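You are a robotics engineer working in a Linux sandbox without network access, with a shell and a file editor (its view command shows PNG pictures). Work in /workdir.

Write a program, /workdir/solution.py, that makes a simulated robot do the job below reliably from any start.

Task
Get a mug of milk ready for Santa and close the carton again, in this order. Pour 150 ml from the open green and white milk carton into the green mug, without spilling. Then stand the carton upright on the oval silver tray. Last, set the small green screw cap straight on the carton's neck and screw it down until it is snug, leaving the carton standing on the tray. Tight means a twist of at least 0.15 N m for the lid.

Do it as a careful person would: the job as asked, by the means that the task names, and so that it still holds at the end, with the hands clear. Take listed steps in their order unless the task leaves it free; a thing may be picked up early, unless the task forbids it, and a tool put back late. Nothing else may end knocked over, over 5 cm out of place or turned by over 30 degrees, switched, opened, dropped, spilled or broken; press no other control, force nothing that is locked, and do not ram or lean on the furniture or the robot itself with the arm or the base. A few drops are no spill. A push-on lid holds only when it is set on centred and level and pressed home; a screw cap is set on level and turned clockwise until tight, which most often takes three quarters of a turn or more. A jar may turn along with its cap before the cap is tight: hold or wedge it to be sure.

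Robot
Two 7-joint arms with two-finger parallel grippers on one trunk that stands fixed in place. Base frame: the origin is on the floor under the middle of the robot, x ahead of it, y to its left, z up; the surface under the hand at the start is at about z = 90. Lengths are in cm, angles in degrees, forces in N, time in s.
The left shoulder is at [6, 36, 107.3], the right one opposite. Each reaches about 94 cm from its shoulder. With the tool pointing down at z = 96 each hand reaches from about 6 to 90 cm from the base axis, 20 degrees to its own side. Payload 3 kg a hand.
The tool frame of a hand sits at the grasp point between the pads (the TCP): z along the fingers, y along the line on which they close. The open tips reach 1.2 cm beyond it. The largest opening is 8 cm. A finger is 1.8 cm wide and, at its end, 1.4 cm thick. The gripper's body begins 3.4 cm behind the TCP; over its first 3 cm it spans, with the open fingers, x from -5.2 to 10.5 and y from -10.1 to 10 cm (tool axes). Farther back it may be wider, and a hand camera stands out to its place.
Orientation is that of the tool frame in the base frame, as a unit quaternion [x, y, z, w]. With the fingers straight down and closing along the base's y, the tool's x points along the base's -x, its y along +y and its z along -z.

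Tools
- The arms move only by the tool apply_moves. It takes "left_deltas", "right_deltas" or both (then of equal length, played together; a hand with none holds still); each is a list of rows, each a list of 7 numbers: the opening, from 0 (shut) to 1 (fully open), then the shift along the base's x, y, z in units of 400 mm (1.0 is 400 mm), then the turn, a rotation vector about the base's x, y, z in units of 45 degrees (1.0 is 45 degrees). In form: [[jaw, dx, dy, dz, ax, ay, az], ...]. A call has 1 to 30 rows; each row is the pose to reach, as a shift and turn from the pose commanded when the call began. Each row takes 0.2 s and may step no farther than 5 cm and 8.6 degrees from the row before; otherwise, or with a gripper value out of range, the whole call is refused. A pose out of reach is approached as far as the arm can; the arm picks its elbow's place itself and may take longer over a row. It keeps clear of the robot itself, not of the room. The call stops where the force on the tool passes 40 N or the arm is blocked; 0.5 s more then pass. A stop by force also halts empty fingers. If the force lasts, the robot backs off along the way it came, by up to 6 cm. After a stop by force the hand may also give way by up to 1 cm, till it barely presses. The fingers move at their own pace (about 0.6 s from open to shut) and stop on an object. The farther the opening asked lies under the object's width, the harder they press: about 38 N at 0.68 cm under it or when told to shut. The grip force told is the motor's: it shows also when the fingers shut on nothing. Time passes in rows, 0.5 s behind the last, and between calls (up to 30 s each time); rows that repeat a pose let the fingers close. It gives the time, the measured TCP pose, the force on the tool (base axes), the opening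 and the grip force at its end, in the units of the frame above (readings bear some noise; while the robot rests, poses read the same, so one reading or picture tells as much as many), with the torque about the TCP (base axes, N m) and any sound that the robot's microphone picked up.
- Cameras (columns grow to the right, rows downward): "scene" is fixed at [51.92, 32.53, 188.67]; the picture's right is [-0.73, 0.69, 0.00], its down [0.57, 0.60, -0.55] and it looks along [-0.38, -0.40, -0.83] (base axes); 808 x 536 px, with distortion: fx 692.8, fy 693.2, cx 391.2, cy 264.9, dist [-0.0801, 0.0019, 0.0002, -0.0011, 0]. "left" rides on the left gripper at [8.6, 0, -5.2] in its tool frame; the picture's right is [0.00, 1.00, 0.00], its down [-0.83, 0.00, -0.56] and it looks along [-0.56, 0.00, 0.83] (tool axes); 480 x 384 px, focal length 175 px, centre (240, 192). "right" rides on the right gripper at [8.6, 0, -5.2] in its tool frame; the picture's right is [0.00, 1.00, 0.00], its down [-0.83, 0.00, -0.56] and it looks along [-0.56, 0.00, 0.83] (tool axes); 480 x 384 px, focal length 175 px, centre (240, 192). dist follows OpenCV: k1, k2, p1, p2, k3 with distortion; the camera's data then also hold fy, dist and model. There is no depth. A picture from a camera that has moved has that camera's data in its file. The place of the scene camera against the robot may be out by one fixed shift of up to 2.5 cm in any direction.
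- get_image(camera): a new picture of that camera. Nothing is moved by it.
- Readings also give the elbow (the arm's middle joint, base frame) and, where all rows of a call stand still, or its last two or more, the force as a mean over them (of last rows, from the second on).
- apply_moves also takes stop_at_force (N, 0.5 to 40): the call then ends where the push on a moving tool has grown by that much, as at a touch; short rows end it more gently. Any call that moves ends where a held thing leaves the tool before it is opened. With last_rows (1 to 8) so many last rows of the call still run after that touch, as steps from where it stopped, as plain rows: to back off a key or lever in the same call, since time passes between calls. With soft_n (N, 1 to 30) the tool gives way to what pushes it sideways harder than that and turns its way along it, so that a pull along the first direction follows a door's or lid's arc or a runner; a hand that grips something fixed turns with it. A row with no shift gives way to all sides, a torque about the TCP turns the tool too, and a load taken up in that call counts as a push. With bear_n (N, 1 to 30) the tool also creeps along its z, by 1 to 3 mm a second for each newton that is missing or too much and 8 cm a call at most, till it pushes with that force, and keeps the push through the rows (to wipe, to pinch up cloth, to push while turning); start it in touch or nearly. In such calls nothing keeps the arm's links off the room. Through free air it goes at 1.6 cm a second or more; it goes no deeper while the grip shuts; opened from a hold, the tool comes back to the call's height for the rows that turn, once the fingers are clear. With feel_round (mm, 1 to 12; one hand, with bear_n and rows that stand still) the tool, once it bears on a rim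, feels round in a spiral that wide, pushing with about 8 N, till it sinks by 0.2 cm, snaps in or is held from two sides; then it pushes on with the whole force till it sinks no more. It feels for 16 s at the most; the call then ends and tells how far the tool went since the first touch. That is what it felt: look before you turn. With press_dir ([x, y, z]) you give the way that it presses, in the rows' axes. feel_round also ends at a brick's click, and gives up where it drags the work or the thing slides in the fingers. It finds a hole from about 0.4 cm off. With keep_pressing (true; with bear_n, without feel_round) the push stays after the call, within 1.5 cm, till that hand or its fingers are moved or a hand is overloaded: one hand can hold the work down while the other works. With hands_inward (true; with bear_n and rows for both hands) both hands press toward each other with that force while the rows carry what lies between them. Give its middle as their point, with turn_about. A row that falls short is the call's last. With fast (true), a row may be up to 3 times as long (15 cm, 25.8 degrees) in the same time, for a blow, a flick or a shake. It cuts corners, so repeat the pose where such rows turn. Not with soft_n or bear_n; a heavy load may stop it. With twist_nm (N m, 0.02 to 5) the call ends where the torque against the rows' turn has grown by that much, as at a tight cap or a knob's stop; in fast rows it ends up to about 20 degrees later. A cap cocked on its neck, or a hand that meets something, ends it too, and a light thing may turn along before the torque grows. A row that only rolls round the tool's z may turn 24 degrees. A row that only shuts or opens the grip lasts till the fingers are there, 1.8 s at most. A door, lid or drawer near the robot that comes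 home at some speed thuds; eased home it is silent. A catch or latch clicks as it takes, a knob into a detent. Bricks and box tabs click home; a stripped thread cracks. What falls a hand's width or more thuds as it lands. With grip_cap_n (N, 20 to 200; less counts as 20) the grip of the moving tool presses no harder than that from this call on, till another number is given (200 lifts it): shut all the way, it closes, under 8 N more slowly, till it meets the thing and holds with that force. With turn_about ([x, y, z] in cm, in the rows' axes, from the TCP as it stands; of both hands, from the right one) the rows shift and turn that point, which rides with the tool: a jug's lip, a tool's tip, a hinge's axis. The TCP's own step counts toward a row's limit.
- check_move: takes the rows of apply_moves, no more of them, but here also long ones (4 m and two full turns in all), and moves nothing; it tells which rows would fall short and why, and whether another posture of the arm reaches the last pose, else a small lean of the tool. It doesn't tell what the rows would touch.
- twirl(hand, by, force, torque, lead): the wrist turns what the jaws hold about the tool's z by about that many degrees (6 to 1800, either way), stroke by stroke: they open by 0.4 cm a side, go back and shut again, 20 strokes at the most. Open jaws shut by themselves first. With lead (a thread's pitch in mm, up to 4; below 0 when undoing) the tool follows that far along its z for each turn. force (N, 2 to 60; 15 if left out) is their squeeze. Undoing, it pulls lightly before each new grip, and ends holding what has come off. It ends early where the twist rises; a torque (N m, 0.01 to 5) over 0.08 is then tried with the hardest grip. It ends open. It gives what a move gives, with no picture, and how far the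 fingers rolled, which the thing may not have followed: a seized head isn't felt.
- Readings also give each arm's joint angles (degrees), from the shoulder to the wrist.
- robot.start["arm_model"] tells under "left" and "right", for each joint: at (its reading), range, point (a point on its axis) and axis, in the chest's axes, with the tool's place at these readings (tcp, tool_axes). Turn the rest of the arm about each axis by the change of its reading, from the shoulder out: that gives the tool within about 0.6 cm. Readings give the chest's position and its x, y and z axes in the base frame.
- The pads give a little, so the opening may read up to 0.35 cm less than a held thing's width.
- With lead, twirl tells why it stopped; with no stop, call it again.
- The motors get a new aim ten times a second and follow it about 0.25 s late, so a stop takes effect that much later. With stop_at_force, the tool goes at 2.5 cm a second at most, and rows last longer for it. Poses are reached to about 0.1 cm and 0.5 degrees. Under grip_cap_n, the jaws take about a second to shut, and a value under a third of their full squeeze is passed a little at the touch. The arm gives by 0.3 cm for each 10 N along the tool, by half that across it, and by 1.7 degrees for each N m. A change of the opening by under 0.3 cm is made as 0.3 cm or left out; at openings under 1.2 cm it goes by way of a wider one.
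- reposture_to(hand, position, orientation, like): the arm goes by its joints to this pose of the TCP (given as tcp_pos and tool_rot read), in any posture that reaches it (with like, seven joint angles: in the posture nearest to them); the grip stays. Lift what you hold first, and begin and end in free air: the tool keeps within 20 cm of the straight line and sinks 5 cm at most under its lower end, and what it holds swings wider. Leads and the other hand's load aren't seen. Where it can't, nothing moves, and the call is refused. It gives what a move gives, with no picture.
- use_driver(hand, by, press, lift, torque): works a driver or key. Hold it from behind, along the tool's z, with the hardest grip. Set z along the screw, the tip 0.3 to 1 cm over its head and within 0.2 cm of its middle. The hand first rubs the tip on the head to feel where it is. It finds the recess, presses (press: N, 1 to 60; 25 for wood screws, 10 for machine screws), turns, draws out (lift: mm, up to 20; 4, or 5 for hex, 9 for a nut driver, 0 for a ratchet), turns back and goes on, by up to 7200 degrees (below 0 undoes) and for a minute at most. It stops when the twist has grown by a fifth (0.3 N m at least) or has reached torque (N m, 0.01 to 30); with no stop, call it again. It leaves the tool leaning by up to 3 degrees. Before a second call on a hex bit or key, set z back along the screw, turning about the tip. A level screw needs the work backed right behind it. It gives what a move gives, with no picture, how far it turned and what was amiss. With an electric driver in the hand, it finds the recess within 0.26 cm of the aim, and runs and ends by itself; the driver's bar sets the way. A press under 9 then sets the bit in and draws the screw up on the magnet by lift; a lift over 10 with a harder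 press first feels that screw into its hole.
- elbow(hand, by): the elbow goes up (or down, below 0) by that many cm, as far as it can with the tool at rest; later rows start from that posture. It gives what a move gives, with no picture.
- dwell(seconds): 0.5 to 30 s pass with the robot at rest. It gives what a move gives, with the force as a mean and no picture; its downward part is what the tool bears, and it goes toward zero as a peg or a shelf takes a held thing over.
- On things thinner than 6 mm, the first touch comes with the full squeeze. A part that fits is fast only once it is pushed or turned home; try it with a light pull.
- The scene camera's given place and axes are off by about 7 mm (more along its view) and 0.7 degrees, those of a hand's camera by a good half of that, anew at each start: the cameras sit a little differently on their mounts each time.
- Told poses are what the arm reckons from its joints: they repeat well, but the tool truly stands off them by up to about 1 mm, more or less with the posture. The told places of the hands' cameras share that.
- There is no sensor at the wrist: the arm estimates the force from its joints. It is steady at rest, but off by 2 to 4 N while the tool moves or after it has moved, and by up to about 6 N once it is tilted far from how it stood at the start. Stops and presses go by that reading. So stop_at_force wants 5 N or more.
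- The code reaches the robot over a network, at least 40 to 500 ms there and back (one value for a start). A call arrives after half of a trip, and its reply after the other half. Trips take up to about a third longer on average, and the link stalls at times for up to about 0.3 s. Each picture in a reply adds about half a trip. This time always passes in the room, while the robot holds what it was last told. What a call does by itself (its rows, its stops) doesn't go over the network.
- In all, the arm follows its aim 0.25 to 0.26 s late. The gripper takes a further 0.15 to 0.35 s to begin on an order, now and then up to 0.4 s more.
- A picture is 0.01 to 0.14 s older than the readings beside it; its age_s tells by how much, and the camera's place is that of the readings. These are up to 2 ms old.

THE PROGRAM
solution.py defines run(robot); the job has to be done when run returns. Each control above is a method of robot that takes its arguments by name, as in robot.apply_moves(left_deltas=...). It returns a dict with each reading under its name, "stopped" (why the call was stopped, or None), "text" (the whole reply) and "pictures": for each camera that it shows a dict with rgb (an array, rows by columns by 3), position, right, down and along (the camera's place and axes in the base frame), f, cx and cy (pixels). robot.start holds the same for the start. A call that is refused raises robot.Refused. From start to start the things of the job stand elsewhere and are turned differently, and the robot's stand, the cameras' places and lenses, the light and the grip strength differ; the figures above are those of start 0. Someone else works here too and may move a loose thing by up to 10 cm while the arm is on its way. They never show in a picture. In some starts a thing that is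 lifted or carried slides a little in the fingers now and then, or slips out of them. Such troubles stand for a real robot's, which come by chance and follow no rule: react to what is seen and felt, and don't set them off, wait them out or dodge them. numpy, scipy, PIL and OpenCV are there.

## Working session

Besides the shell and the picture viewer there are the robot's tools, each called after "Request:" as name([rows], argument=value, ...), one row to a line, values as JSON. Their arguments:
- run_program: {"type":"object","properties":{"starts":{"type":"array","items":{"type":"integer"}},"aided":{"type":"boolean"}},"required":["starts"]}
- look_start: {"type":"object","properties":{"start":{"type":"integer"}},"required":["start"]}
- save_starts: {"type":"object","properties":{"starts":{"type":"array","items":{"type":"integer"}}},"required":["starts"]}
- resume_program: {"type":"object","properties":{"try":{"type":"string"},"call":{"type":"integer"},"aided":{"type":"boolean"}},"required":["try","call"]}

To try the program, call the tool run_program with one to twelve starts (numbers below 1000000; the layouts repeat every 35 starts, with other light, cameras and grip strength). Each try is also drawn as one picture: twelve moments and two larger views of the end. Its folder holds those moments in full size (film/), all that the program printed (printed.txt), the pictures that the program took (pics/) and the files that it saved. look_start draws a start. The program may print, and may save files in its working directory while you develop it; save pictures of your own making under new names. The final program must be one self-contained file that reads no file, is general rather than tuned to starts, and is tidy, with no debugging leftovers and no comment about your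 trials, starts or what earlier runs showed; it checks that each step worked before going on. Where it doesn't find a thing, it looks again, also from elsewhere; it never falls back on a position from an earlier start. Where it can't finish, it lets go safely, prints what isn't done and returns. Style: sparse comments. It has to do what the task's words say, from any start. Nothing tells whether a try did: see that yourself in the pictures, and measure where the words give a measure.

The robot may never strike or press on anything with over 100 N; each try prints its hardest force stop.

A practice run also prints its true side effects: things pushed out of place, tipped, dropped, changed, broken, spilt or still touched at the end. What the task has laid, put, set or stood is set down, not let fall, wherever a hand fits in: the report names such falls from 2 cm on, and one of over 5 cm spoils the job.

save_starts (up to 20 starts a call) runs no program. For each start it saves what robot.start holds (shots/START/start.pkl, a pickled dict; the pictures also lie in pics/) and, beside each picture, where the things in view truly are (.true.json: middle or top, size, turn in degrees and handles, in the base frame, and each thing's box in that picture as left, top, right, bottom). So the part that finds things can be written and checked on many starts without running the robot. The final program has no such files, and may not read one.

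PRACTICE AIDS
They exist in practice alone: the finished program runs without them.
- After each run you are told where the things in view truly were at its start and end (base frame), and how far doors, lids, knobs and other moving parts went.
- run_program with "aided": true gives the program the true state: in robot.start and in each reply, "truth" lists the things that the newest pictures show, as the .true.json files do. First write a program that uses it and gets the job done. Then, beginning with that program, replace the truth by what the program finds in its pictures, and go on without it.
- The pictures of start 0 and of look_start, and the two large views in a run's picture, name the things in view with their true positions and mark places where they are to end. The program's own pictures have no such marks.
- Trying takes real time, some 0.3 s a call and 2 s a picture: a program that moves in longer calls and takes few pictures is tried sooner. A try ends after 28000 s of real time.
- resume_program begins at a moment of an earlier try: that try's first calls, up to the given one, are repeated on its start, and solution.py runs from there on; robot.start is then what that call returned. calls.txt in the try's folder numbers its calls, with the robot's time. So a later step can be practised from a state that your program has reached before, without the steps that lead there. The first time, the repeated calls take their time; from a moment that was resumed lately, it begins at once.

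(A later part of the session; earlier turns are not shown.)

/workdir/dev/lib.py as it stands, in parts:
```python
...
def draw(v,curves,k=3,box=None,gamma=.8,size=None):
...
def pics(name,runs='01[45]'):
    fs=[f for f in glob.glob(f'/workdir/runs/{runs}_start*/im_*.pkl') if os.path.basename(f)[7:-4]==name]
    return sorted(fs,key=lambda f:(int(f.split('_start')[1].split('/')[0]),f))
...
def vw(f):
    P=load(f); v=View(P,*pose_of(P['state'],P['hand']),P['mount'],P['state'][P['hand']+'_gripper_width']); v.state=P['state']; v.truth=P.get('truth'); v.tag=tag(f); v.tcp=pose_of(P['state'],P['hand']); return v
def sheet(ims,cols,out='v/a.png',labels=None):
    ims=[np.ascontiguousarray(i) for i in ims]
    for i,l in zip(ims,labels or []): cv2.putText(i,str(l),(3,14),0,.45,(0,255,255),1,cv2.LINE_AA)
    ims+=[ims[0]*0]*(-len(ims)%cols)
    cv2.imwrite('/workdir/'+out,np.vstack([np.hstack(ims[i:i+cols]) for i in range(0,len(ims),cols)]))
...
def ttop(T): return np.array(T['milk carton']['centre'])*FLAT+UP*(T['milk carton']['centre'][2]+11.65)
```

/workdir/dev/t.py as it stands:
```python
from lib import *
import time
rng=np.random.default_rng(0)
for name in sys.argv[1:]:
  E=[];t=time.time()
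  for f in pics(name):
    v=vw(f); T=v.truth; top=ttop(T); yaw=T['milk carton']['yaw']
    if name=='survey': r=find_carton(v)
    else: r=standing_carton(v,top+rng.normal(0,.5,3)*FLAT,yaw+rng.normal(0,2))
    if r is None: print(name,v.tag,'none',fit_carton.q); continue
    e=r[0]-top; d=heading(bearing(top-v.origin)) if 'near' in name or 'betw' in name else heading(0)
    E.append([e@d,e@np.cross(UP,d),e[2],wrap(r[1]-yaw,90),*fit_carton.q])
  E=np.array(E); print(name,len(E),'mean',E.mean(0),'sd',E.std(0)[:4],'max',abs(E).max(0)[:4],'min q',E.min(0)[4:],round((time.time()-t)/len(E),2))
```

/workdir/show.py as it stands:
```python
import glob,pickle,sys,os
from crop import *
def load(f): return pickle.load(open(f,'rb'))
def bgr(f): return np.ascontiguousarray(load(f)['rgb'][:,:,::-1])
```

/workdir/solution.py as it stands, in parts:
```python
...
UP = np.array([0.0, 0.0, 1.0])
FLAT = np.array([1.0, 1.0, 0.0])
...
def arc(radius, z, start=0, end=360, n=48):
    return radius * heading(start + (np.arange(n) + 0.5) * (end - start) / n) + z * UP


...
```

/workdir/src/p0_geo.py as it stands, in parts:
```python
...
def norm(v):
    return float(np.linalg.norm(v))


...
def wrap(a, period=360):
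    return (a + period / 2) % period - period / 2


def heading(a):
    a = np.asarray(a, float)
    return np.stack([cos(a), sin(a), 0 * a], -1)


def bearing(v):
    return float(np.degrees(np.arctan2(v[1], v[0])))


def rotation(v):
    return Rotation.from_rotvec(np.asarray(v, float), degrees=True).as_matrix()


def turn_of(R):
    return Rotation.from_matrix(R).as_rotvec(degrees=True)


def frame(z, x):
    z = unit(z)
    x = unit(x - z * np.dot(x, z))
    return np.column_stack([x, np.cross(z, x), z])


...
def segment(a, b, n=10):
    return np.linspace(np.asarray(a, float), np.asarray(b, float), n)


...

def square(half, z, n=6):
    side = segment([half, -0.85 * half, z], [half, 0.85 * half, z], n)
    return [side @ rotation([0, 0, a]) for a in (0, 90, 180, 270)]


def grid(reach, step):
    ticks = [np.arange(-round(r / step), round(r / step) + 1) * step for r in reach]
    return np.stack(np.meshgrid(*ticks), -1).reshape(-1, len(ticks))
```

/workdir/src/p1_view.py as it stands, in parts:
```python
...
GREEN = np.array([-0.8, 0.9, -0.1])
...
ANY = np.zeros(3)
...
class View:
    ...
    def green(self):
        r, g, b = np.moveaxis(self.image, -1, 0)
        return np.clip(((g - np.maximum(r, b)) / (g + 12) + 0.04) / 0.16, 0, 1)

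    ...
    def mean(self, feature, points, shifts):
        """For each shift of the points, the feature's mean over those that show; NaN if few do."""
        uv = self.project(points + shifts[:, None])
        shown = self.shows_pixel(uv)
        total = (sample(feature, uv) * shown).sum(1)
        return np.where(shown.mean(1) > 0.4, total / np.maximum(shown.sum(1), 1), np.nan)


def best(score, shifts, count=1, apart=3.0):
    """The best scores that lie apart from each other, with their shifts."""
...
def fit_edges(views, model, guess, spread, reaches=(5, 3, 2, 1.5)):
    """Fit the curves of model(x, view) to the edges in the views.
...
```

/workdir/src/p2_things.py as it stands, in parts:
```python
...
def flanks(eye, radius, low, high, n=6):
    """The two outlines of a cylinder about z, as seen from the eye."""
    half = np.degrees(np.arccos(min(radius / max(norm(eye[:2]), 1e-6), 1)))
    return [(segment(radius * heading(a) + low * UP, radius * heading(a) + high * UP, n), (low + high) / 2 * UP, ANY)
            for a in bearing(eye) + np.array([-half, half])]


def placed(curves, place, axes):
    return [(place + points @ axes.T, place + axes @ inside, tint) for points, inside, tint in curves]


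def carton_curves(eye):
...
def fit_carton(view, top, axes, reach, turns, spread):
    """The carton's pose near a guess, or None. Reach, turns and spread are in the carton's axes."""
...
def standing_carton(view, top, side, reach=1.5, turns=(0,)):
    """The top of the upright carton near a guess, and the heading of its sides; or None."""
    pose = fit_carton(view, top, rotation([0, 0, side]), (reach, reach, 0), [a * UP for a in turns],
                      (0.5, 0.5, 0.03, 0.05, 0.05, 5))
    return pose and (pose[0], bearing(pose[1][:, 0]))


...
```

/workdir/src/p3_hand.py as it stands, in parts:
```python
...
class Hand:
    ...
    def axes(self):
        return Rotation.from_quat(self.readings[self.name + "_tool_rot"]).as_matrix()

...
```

```bash
cd /workdir; python3 dev/t.py above_after near10 near7 near6 between released 2>&1 | cut -c1-220; cat > dev/t2.py <<'E'
from lib import *
ims=[];lab=[]
for name,k in (('above4',0),('above4',3),('near10',2),('near10',9),('near6',5),('near6',12),('between',0),('between',7),('between',10),('between',21),('above14',1),('near7',3)):
    f=pics(name)[k]; v=vw(f); T=v.truth; top=ttop(T); yaw=T['milk carton']['yaw']
    r=standing_carton(v,top,yaw) or (top,yaw); A=rotation([0,0,r[1]])
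    ims.append(draw(v,placed(carton_curves(A.T@(v.origin-r[0])),r[0],A),size=450)); lab.append(name+v.tag+str(np.round(fit_carton.q,2)))
sheet(ims,4,labels=lab)
E
python3 dev/t2.py
```

```text
above_after 5 mean [ 0.194 -0.082  0.001  0.095  0.984  0.769] sd [0.087 0.055 0.002 0.451] max [0.351 0.168 0.004 0.788] min q [0.973 0.703] 0.02
near10 014s0/027 none (np.float64(0.2858869234720866), np.float64(0.5581395348837209))
near10 015s3/030 none (np.float64(0.42453011916950345), np.float64(0.27906976744186046))
near10 015s9/026 none (np.float64(0.6671706462899845), np.float64(0.37209302325581395))
near10 015s14/030 none (np.float64(0.5191979849090179), np.float64(0.29069767441860467))
near10 015s16/030 none (np.float64(0.6508081040034692), np.float64(0.38372093023255816))
near10 23 mean [-0.02  -0.032 -0.    -0.323  0.913  0.67 ] sd [0.107 0.074 0.003 1.611] max [0.225 0.225 0.008 3.2  ] min q [0.607 0.453] 0.02
near7 16 mean [ 0.031 -0.013 -0.001 -0.28   0.873  0.691] sd [0.097 0.058 0.004 1.787] max [0.262 0.181 0.009 3.808] min q [0.799 0.57 ] 0.02
near6 014s0/007 none (np.float64(0.3709286252657572), np.float64(0.6162790697674418))
near6 014s0/028 none (np.float64(0.10589087133606274), np.float64(0.36046511627906974))
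near6 014s1/028 none (np.float64(0.4170303375770648), np.float64(0.2441860465116279))
near6 015s3/010 none (np.float64(0.39427825311819714), np.float64(0.36046511627906974))
near6 015s3/031 none (np.float64(0.0022503696382045746), np.float64(0.3953488372093023))
near6 015s4/027 none (np.float64(0.28159280121326447), np.float64(0.38372093023255816))
near6 015s5/006 none (np.float64(0.4631480698784192), np.float64(0.4418604651162791))
near6 014s7/028 none (np.float64(0.282146155834198), np.float64(0.3488372093023256))
near6 015s8/027 none (np.float64(0.37234703389306867), np.float64(0.4186046511627907))
near6 015s9/006 none (np.float64(0.5192773736392459), np.float64(0.4418604651162791))
near6 015s9/027 none (np.float64(0.2049275537331899), np.float64(0.3488372093023256))
near6 015s11/027 none (np.float64(0.08594726522763571), np.float64(0.2558139534883721))
near6 015s12/027 none (np.float64(0.28946126500765484), np.float64(0.36046511627906974))
near6 015s14/031 none (np.float64(0.09595324735467632), np.float64(0.3488372093023256))
near6 015s15/027 none (np.float64(0.22605959077676138), np.float64(0.29069767441860467))
near6 015s16/031 none (np.float64(0.3024027140636463), np.float64(0.26744186046511625))
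near6 015s17/010 none (np.float64(0.6351664774119854), np.float64(0.3372093023255814))
near6 11 mean [ 0.016 -0.04   0.003 -0.283  0.575  0.545] sd [0.186 0.061 0.014 0.846] max [0.301 0.162 0.028 2.331] min q [0.435 0.453] 0.04
between 014s0/008 none (np.float64(0.6849680783149477), np.float64(0.2558139534883721))
between 014s0/029 none (np.float64(0.19641173219618696), np.float64(0.3048780487804878))
between 014s1/008 none (np.float64(0.8513274758941297), np.float64(0.2558139534883721))
between 014s1/029 none (np.float64(0.6164886140575011), np.float64(0.4418604651162791))
between 014s2/008 none (np.float64(0.8234403406425068), np.float64(0.3953488372093023))
between 015s3/011 none (np.float64(0.7357615180182876), np.float64(0.313953488372093))
between 015s3/032 none (np.float64(0.4569911134212908), np.float64(0.325))
between 015s4/007 none (np.float64(0.7979967873870281), np.float64(0.4069767441860465))
between 015s4/028 none (np.float64(0.50899764932304), np.float64(0.3780487804878049))
between 015s5/007 none (np.float64(0.7731565792186587), np.float64(0.2875))
between 014s7/008 none (np.float64(0.85711455203238), np.float64(0.29069767441860467))
between 014s7/029 none (np.float64(0.5994772392145374), np.float64(0.3493975903614458))
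between 015s8/007 none (np.float64(0.7845124461288963), np.float64(0.3953488372093023))
between 015s8/028 none (np.float64(0.5809730192025503), np.float64(0.313953488372093))
between 015s9/007 none (np.float64(0.850015478519102), np.float64(0.37209302325581395))
between 015s9/028 none (np.float64(0.3697166857512101), np.float64(0.21518987341772153))
between 015s11/028 none (np.float64(0.3158683915932973), np.float64(0.4069767441860465))
between 015s12/007 none (np.float64(0.8429949581467857), np.float64(0.4418604651162791))
between 015s12/028 none (np.float64(0.6207124019662539), np.float64(0.3170731707317073))
between 015s14/032 none (np.float64(0.32119545310434666), np.float64(0.1728395061728395))
between 015s15/007 none (np.float64(0.693856967613101), np.float64(0.36046511627906974))
between 015s15/028 none (np.float64(0.513564905982066), np.float64(0.2987012987012987))
between 015s16/032 none (np.float64(0.31150897567470875), np.float64(0.19767441860465115))
between 5 mean [ 0.014  0.008 -0.005  0.166  0.78   0.507] sd [0.234 0.033 0.029 0.224] max [0.409 0.045 0.042 0.586] min q [0.678 0.453] 0.08
released 014s0/019 none (np.float64(0.1423867642879486), np.float64(0.32558139534883723))
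released 014s1/019 none (np.float64(0.5661686609188715), np.float64(0.4418604651162791))
released 014s2/019 none (np.float64(0.46091227846530575), np.float64(0.3953488372093023))
released 015s3/022 none (np.float64(0.2733682920224964), np.float64(0.19767441860465115))
released 015s4/018 none (np.float64(0.27428552508354187), np.float64(0.27906976744186046))
released 015s9/018 none (np.float64(0.2253609001636505), np.float64(0.313953488372093))
released 015s11/018 none (np.float64(0.32208748161792755), np.float64(0.23255813953488372))
released 015s12/018 none (np.float64(0.3883606592814127), np.float64(0.3372093023255814))
released 015s14/022 none (np.float64(0.07560943563779195), np.float64(0.13953488372093023))
released 015s15/018 none (np.float64(0.30303794145584106), np.float64(0.37209302325581395))
released 015s16/022 none (np.float64(0.30183480183283484), np.float64(0.22093023255813954))
released 2 mean [ 0.058  0.16  -0.004  0.45   0.416  0.494] sd [0.013 0.084 0.014 0.854] max [0.071 0.245 0.017 1.304] min q [0.4   0.477] 0.09
```

View /workdir/v/a.png

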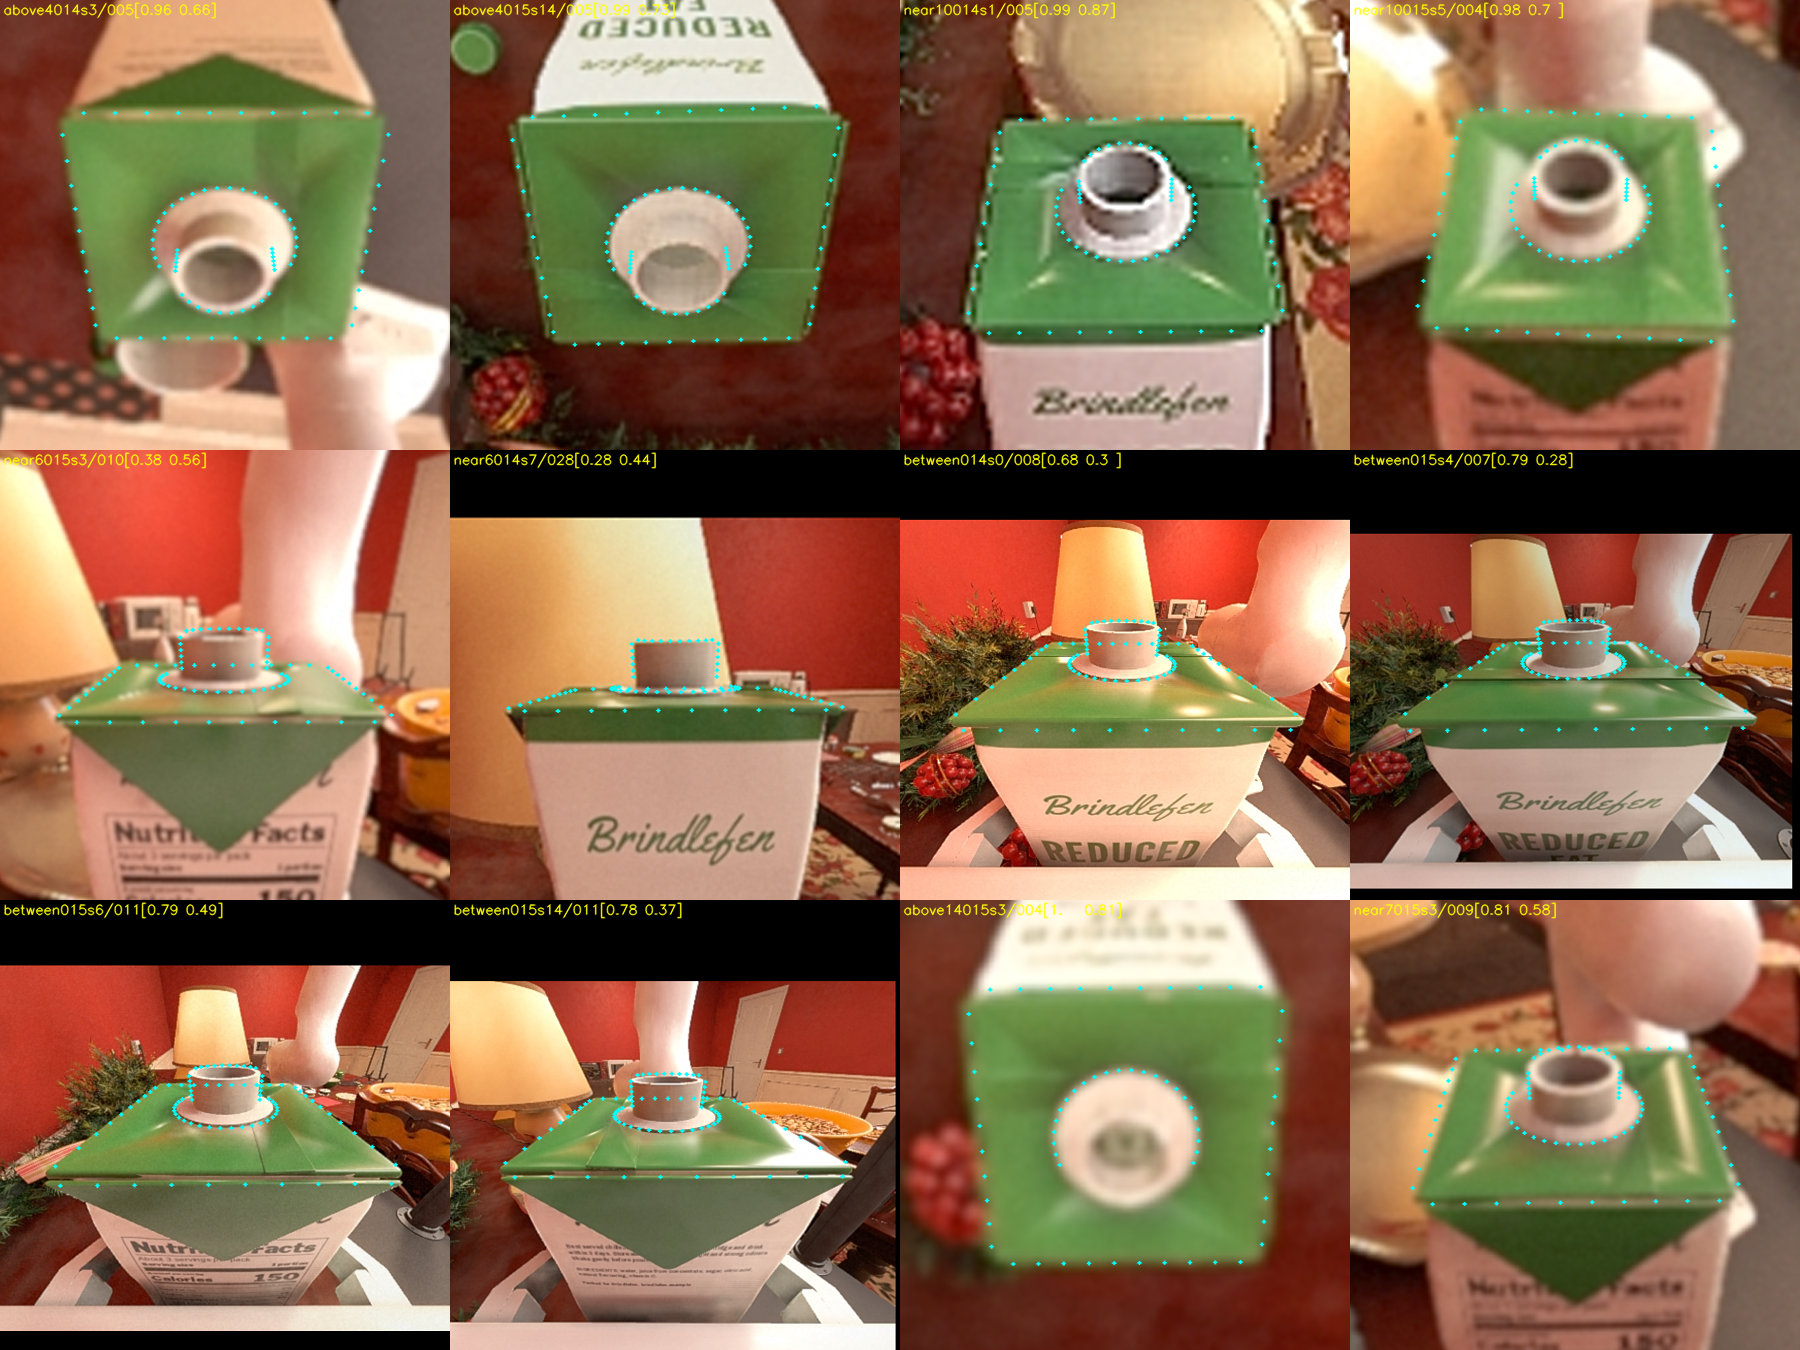

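```bash
cd /workdir; cat > dev/t2.py <<'E'
from lib import *
names='hx hy zr zrx hyb zb wb zf0 zf1 hxf rf zf rn'.split()
D=np.array([3.5,3.34,-1.22,-1.22,3.34,-1.85,3.3,-1.35,-4.5,3.5,1.69,-1.05,1.1])
def curves(D,eye):
    hx,hy,zr,zrx,hyb,zb,wb,zf0,zf1,hxf,rf,zf,rn=D; near=bearing(eye); C=[]
    for s in (-1,1):
        m=np.array([s,s,1])
        if eye[0]*s>3.5+.1*norm(eye):
            for t in (-1,1): C.append((segment([hxf,t*wb,zf0],[hxf,0,zf1],12)[1:-1]*m,np.array([hxf,0,-2])*m,GREEN))
        else: C.append((segment([hx,-3,zrx],[hx,3,zrx],10)*m,np.array([0,0,-1.5]),GREEN))
        if eye[1]*s>3.5+.1*norm(eye): C.append((segment([-2.8,hyb,zb],[2.8,hyb,zb],12)*m,np.array([0,hyb,zr])*m,GREEN))
        else: C.append((segment([-3,hy,zr],[3,hy,zr],10)*m,np.array([0,0,-1.5]),GREEN))
    C.append((arc(rf,zf,near-115,near+115,24),zf*UP,-GREEN))
    if eye[2]<1.5*norm(eye[:2]):
        C+=flanks(eye,rn,-.6,-.1); C.append((arc(rn,0,near+110,near+250,10) if eye[2]>0 else arc(rn,0,near-70,near+70,10),-.5*UP,ANY))
    return C
V=[]
for name in 'above14 above4 near10 near7 near6 between'.split():
    for f in pics(name):
        v=vw(f); T=v.truth; v.top=ttop(T)*FLAT+UP*(113.3 if T['milk carton']['centre'][2]<102 else 115.23); v.A=rotation([0,0,T['milk carton']['yaw']]); v.eye=v.A.T@(v.origin-v.top); v.x=np.zeros(6); v.name=name; V.append(v)
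def cv(D,x,v): return placed(curves(D,v.eye),v.top+x[:3],rotation(x[3:])@v.A)
for it in range(6):
    q=[]
    for v in V:
        v.x,s,_=fit_edges([v],lambda x,v:cv(D,x,v),np.zeros(6),[.06,.06,.04,.1,.1,.4],(8,5,3,2) if v.name=='between' else (4,3,2)); q.append(s); v.s=s
    D,s,_=fit_edges(V,lambda d,v:cv(d,v.x,v),D,[.03]*len(D),(8,5,3) if it<2 else (3,2))
    print(dict(zip(names,D.round(2).tolist())),s)
for name in 'above14 above4 near10 near7 near6 between'.split():
    X=np.array([[*v.x,v.s] for v in V if v.name==name]); print(name,X.mean(0),X.std(0),X[:,-1].min())
W=[v for v in V if v.name=='between'][::3][:8]
sheet([draw(v,cv(D,v.x,v),size=480) for v in W],4,labels=[v.tag for v in W])
E
python3 dev/t2.py
```

```text
{'hx': 3.47, 'hy': 3.3, 'zr': -1.2, 'zrx': -1.22, 'hyb': 3.34, 'zb': -1.84, 'wb': 3.16, 'zf0': -1.21, 'zf1': -4.39, 'hxf': 3.56, 'rf': 1.66, 'zf': -1.08, 'rn': 1.09} 0.6760340391846428
{'hx': 3.47, 'hy': 3.29, 'zr': -1.19, 'zrx': -1.23, 'hyb': 3.33, 'zb': -1.83, 'wb': 3.15, 'zf0': -1.2, 'zf1': -4.38, 'hxf': 3.56, 'rf': 1.65, 'zf': -1.08, 'rn': 1.08} 0.714243294071068
{'hx': 3.47, 'hy': 3.29, 'zr': -1.19, 'zrx': -1.24, 'hyb': 3.33, 'zb': -1.83, 'wb': 3.14, 'zf0': -1.19, 'zf1': -4.36, 'hxf': 3.56, 'rf': 1.65, 'zf': -1.09, 'rn': 1.08} 0.7256978816076024
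{'hx': 3.47, 'hy': 3.29, 'zr': -1.19, 'zrx': -1.24, 'hyb': 3.33, 'zb': -1.83, 'wb': 3.14, 'zf0': -1.19, 'zf1': -4.36, 'hxf': 3.56, 'rf': 1.65, 'zf': -1.09, 'rn': 1.08} 0.7262647262647263
{'hx': 3.47, 'hy': 3.29, 'zr': -1.19, 'zrx': -1.24, 'hyb': 3.32, 'zb': -1.83, 'wb': 3.13, 'zf0': -1.19, 'zf1': -4.35, 'hxf': 3.56, 'rf': 1.65, 'zf': -1.09, 'rn': 1.08} 0.7288387288387288
{'hx': 3.47, 'hy': 3.29, 'zr': -1.19, 'zrx': -1.25, 'hyb': 3.32, 'zb': -1.83, 'wb': 3.13, 'zf0': -1.18, 'zf1': -4.34, 'hxf': 3.56, 'rf': 1.65, 'zf': -1.09, 'rn': 1.08} 0.7296307296307296
above14 [ 0.067  0.014  0.023  0.001 -0.007  0.002  0.855] [0.057 0.05  0.005 0.005 0.004 0.029 0.118] 0.6486486486486487
above4 [ 0.054  0.007  0.046 -0.    -0.007 -0.026  0.815] [0.089 0.054 0.008 0.005 0.007 0.038 0.094] 0.6770833333333334
near10 [-0.012 -0.01  -0.005  0.005  0.002 -0.015  0.797] [0.061 0.028 0.027 0.004 0.006 0.059 0.109] 0.5729166666666666
near7 [-0.017 -0.008 -0.017  0.002 -0.003 -0.019  0.902] [0.058 0.035 0.025 0.006 0.007 0.059 0.047] 0.78125
near6 [-0.008 -0.015 -0.026 -0.002 -0.003 -0.034  0.646] [0.065 0.021 0.032 0.007 0.014 0.072 0.096] 0.45454545454545453
between [-0.016 -0.052 -0.021 -0.003 -0.002 -0.04   0.594] [0.071 0.042 0.042 0.015 0.03  0.102 0.073] 0.42857142857142855
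```

View /workdir/v/a.png

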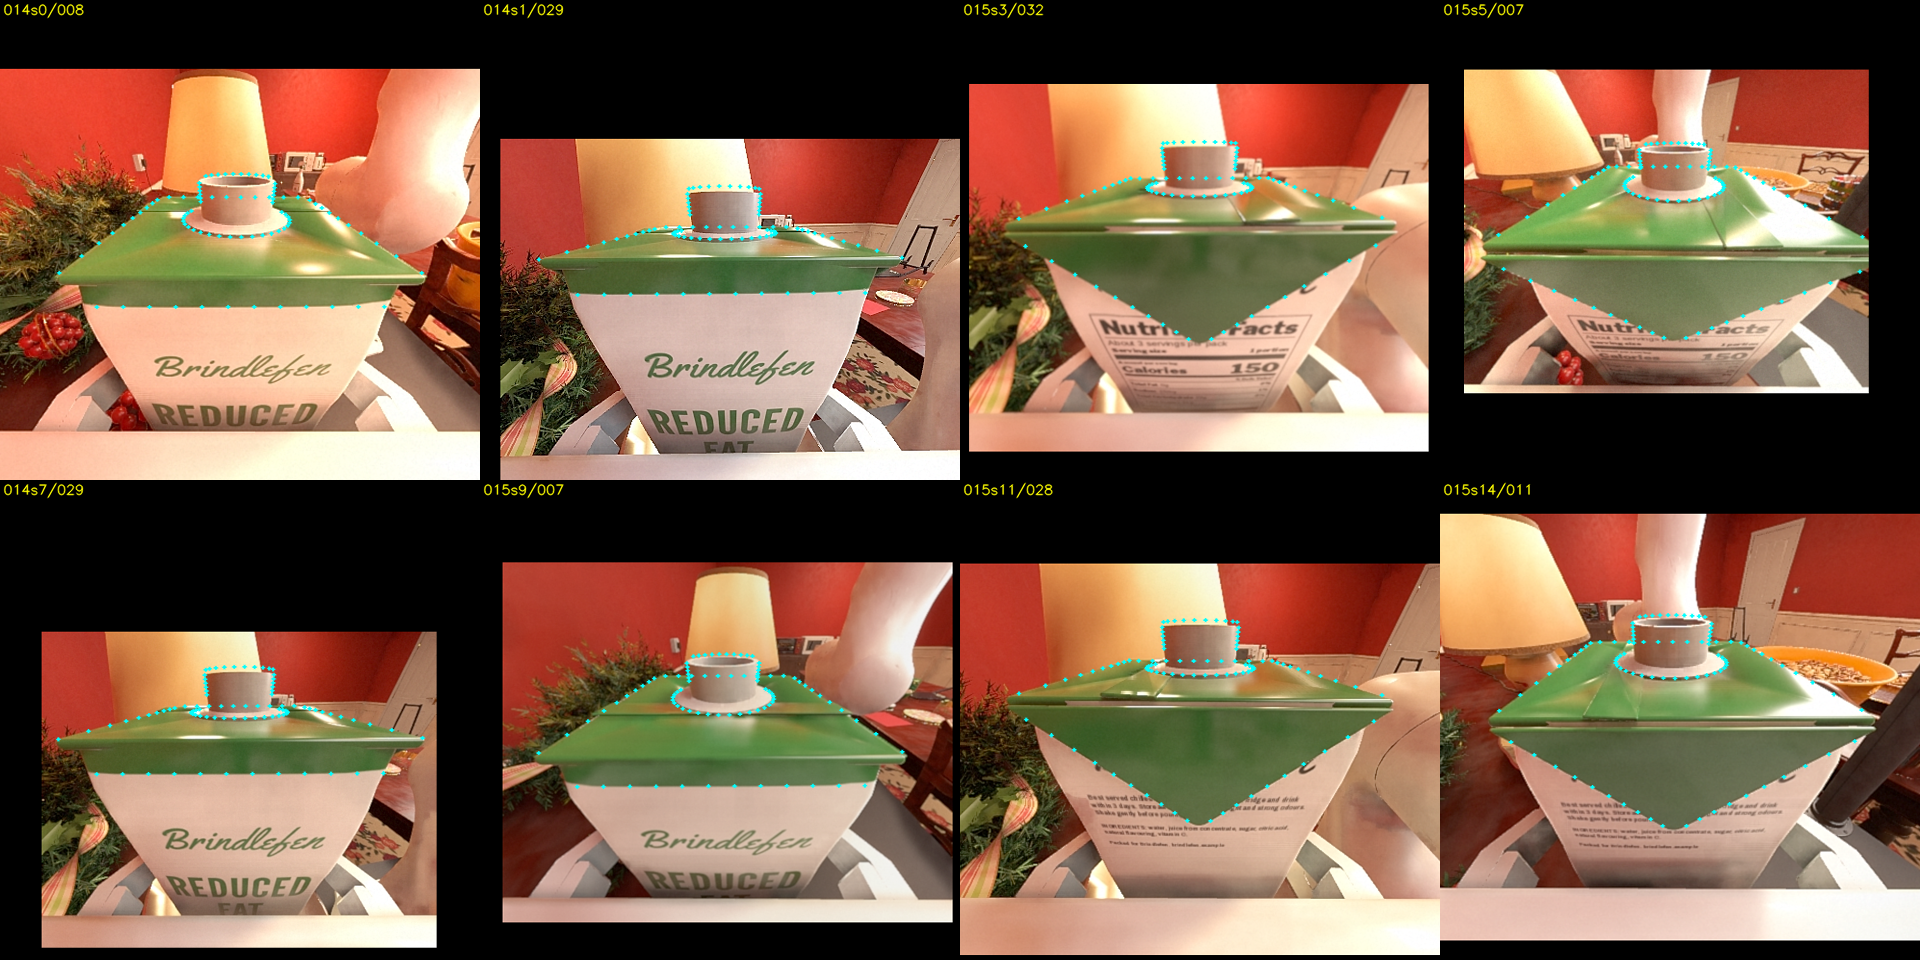

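```bash
cd /workdir; python3 - <<'E'
s=open('src/p1_view.py').read()
s=s.replace('''        r, g, b = np.moveaxis(self.image, -1, 0)
        return np.clip(((g - np.maximum(r, b)) / (g + 12) + 0.04) / 0.16, 0, 1)''','''        r, g, b = np.moveaxis(self.image, -1, 0)
        return np.clip((np.minimum(g - r + 0.35 * (g - b), g - b) / (g + 12) - 0.02) / 0.13, 0, 1)''')
open('src/p1_view.py','w').write(s)
s=open('src/p0_geo.py').read()
a=s.index("def square("); b=s.index("def grid(")
s=s[:a]+s[b:]
open('src/p0_geo.py','w').write(s)
E
cat > src/p2_things.py <<'E'


# ---------------------------------------------------------------- the carton

TABLE = 90.0

# The carton's frame lies in the middle of the neck's mouth: z up, x through a side with a flap.
CARTON_HEIGHT = 23.23
CARTON_WIDTH = 6.7
ROOF = -1.15
FLANGE, FLANGE_RADIUS = -1.01, 1.65
NECK_RADIUS = 1.08


def flanks(eye, radius, low, high, n=6):
    """The two outlines of a cylinder about z, as seen from the eye."""
    half = np.degrees(np.arccos(min(radius / max(norm(eye[:2]), 1e-6), 1)))
    return [(segment([0, 0, low], [0, 0, high], n) + radius * heading(bearing(eye) + a), (low + high) / 2 * UP, ANY)
            for a in (-half, half)]


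def placed(curves, place, axes):
    return [(place + points @ axes.T, place + axes @ inside, tint) for points, inside, tint in curves]


def across(x, half, z, n=6):
    return segment([x, -half, z], [x, half, z], n)


def carton_model(eye):
    """The edges of the carton's upper end that the eye sees, its green points and its other points."""
    near = bearing(eye)
    edges = [(arc(FLANGE_RADIUS, FLANGE, near - 110, near + 110, 20), FLANGE * UP, -GREEN)]
    green, other = [], [arc(1.3, FLANGE, near - 90, near + 90, 4), arc(0.7, -0.4, n=4)]
    if eye[2] < 1.5 * norm(eye[:2]):
        edges += flanks(eye, NECK_RADIUS, -0.55, -0.08, 5)
        rim = near + (180 if eye[2] > 0 else 0)
        edges.append((arc(NECK_RADIUS, 0, rim - 65, rim + 65, 10), -0.5 * UP, ANY))
    for quarter in range(4):
        R, flap = rotation([0, 0, 90 * quarter]), quarter % 2 == 0
        half = 3.47 if flap else 3.3
        dark = [across(2.7, 2.7, ROOF)] if eye[2] - ROOF > 0.3 * norm(eye[:2]) else []
        if (eye @ R)[0] < half + 0.1 * norm(eye):
            lines = [segment([half, 1.6 * s, ROOF], [half, 3.1 * s, ROOF], 5) for s in (-1, 1)]
            light = [across(half + 0.5, 3.2, ROOF + 0.25)]
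        elif flap:
            lines = [segment([3.56, 2.85 * s, -1.4], [3.56, 0.28 * s, -4.0], 10) for s in (-1, 1)]
            dark += [across(3.56, 2.2, -1.6), across(3.56, 1.2, -2.6, 4)]
            light = [line + [-0.2, 0, -0.8] for line in lines]
        else:
            lines = [across(half, 2.8, -1.76, 16)]
            dark, light = dark + [across(half, 2.6, -1.5, 10)], [across(half, 2.6, -2.15, 10)]
        edges += placed([(line, -0.6 * UP, GREEN) for line in lines], np.zeros(3), R)
        green += [points @ R.T for points in dark]
        other += [points @ R.T for points in light]
    return edges, np.concatenate(green), np.concatenate(other)


def green_contrast(view, green, other, shifts):
    return view.mean(view.green, green, shifts) - view.mean(view.green, other, shifts)


def fit_carton(view, top, axes, reach, turns, spread):
    """The carton's pose near a guess, or None. Reach, turns and spread are in the carton's axes."""
    distance = norm(top - view.origin)
    shifts = grid(reach, max(0.12, 0.008 * distance)) @ axes.T
    tried = []
    for turn in turns:
        R = axes @ rotation(turn)
        _, green, other = carton_model((view.origin - top) @ R)
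        tried.append((*best(green_contrast(view, top + green @ R.T, top + other @ R.T, shifts), shifts)[0], R))
    fits = []
    for score, shift, R in sorted(tried, key=lambda t: -t[0])[:4]:
        edges = carton_model((view.origin - top - shift) @ R)[0]

        def pose(x):
            return top + shift + axes @ x[:3], axes @ rotation(x[3:]) @ axes.T @ R

        x, support, _ = fit_edges([view], lambda x, _: placed(edges, *pose(x)), np.zeros(6), spread,
                                  (max(3, 50 / distance), max(2.5, 25 / distance), 2, 1.5))
        fits.append((score, support, pose(x)))
    score, support, found = max(fits, key=lambda f: f[0] + f[1])
    fit_carton.q = score, support
    return found if score > 0.4 and support > 0.4 else None


def standing_carton(view, top, side, reach=1.5, turns=(0, 90)):
    """The pose of the upright carton near a guess of its top and of a side's heading, or None."""
    return fit_carton(view, top, rotation([0, 0, side]), (reach, reach, 0), [a * UP for a in turns],
                      (0.5, 0.5, 0.05, 0.05, 0.05, 4))


def find_carton(view, floor=TABLE):
    middle = view.origin * FLAT + (floor + CARTON_HEIGHT) * UP
    shifts = grid((25, 35, 0), 0.5)
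    other = np.r_[arc(1.0, FLANGE, n=8), arc(5.6, ROOF, n=12)]
    for _, shift in best(green_contrast(view, middle + arc(2.7, ROOF, n=12), middle + other, shifts), shifts, 3):
        found = standing_carton(view, middle + shift, 0, 0.8, range(0, 180, 6))
        if found:
            return found
    return None


def held_carton(view, top, axes):
    """The pose of the carton in the fingers, which close along the y of these axes; or None."""
    turns = [turn_of(rotation([0, pitch, 0]) @ rotation([0, 0, a])) for pitch in range(-12, 13, 3) for a in (0, 90)]
    return fit_carton(view, top, axes, (1.0, 0, 3.6), turns, (0.4, 0.1, 0.4, 0.5, 3, 0.5))
E
cat > dev/t.py <<'E'
from lib import *
import time
rng=np.random.default_rng(0)
for name in sys.argv[1:]:
  E=[];t=time.time()
  for f in pics(name):
    v=vw(f); T=v.truth; top=ttop(T)*FLAT+UP*(113.23 if T['milk carton']['centre'][2]<102 else 115.16); yaw=T['milk carton']['yaw']
    p,R=v.tcp
    if name in('gripped','lifted','carried','tilt50','upright','before_tray','stood'):
        A=frame(R[:,0],R[:,2]); r=held_carton(v,p+R@[7.8,0,.6],A)
        if r is None: print(name,v.tag,'none',fit_carton.q); continue
        c=r[0]-11.6*r[1][:,2]; E.append([*(A.T@(c-T['milk carton']['centre'])),turn_of(A.T@frame(r[1][:,2],A[:,0]))[1],*fit_carton.q]); continue
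    if name=='survey': r=find_carton(v)
    else: r=standing_carton(v,top+rng.normal(0,.5,3)*FLAT,yaw+rng.normal(0,2)+90*rng.integers(4))
    if r is None: print(name,v.tag,'none',fit_carton.q); continue
    e=r[0]-top; d=heading(bearing(top-v.origin)) if 'near' in name or 'betw' in name else heading(0)
    E.append([e@d,e@np.cross(UP,d),e[2],wrap(bearing(r[1][:,0])-yaw,90),*fit_carton.q])
  E=np.array(E); np.set_printoptions(precision=2); print(name,len(E),'mean',E.mean(0),'sd',E.std(0)[:4],'max',abs(E).max(0)[:4],'min q',E.min(0)[4:],round((time.time()-t)/len(E),2))
E
python3 dev/t.py survey above14 above4 above_after near10 near7 near6 between released gripped lifted tilt50 before_tray stood 2>&1 | cut -c1-200
```

```text
survey 18 mean [ 0.09 -0.01 -0.   -0.1   0.85  0.93] sd [0.07 0.06 0.   1.05] max [0.17 0.13 0.   2.77] min q [0.72 0.79] 0.09
above14 6 mean [0.1  0.03 0.01 0.41 0.84 0.9 ] sd [0.08 0.12 0.   0.74] max [0.19 0.22 0.01 1.64] min q [0.8  0.79] 0.02
above4 6 mean [0.08 0.02 0.03 0.16 0.96 0.85] sd [0.11 0.12 0.02 0.19] max [0.2  0.22 0.05 0.45] min q [0.89 0.72] 0.02
above_after 5 mean [ 0.19 -0.05  0.01  0.15  0.89  0.89] sd [0.06 0.04 0.   0.64] max [0.26 0.1  0.01 1.17] min q [0.87 0.79] 0.02
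near10 28 mean [ 0.04 -0.01 -0.01 -0.15  0.96  0.85] sd [0.08 0.07 0.02 0.46] max [0.21 0.22 0.06 1.12] min q [0.74 0.69] 0.02
near7 16 mean [ 0.02 -0.01 -0.01 -0.17  0.93  0.86] sd [0.08 0.06 0.02 0.43] max [0.22 0.18 0.04 1.09] min q [0.86 0.77] 0.02
near6 014s1/028 none (np.float64(1.0), np.float64(0.3953488372093023))
near6 014s7/028 none (np.float64(1.0), np.float64(0.36046511627906974))
near6 015s8/027 none (np.float64(1.0), np.float64(0.35555555555555557))
near6 25 mean [ 0.12 -0.01 -0.03 -0.36  1.    0.64] sd [0.29 0.21 0.04 0.83] max [1.4  0.6  0.11 2.51] min q [0.99 0.41] 0.02
between 014s1/008 none (np.float64(0.9890489710701836), np.float64(0.29069767441860467))
between 015s16/032 none (np.float64(0.9969816676727156), np.float64(0.3707865168539326))
between 26 mean [ 0.1   0.02 -0.02 -0.09  0.94  0.62] sd [0.22 0.08 0.05 0.31] max [1.14 0.22 0.11 1.11] min q [0.74 0.45] 0.02
released 015s9/018 none (np.float64(1.0), np.float64(0.05813953488372093))
released 12 mean [-0.06 -0.09 -0.03 -0.2   1.    0.66] sd [0.15 0.1  0.04 1.51] max [0.44 0.25 0.11 4.45] min q [0.97 0.46] 0.02
gripped 014s0/030 none (np.float64(0.9910474913460868), np.float64(0.313953488372093))
gripped 014s1/030 none (np.float64(1.0), np.float64(0.2558139534883721))
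gripped 014s2/009 none (np.float64(0.9968069440552166), np.float64(0.273972602739726))
gripped 015s4/029 none (np.float64(0.9348330497741699), np.float64(0.35714285714285715))
gripped 014s7/030 none (np.float64(1.0), np.float64(0.2261904761904762))
gripped 015s8/008 none (np.float64(0.9387644198205736), np.float64(0.3953488372093023))
gripped 015s8/029 none (np.float64(0.9461326479911805), np.float64(0.313953488372093))
gripped 015s9/029 none (np.float64(0.9740275548792434), np.float64(0.2916666666666667))
gripped 015s11/008 none (np.float64(0.9968848133959421), np.float64(0.22093023255813954))
gripped 015s15/008 none (np.float64(0.9217760114588289), np.float64(0.38823529411764707))
gripped 18 mean [ 0.11  0.   -0.07 -0.08  0.96  0.64] sd [0.12 0.06 0.06 0.58] max [0.38 0.16 0.22 1.26] min q [0.87 0.55] 0.25
lifted 014s1/010 none (np.float64(0.9998668775790267), np.float64(0.3953488372093023))
lifted 15 mean [ 0.2  -0.02 -0.1   0.01  0.98  0.63] sd [0.27 0.08 0.09 0.93] max [0.67 0.19 0.37 2.26] min q [0.87 0.46] 0.16
tilt50 16 mean [ 0.17 -0.   -0.09 -0.06  0.98  0.72] sd [0.16 0.06 0.06 1.2 ] max [0.49 0.1  0.26 2.98] min q [0.88 0.44] 0.16
before_tray 014s0/017 none (np.float64(0.9966117878341012), np.float64(0.38372093023255816))
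before_tray 15 mean [ 0.02  0.   -0.07  0.77  0.99  0.63] sd [0.32 0.1  0.12 1.69] max [0.79 0.26 0.27 4.67] min q [0.9  0.42] 0.16
stood 13 mean [ 0.12 -0.01 -0.08 -0.11  0.99  0.67] sd [0.21 0.09 0.07 0.93] max [0.53 0.18 0.22 2.31] min q [0.9 0.5] 0.16
```

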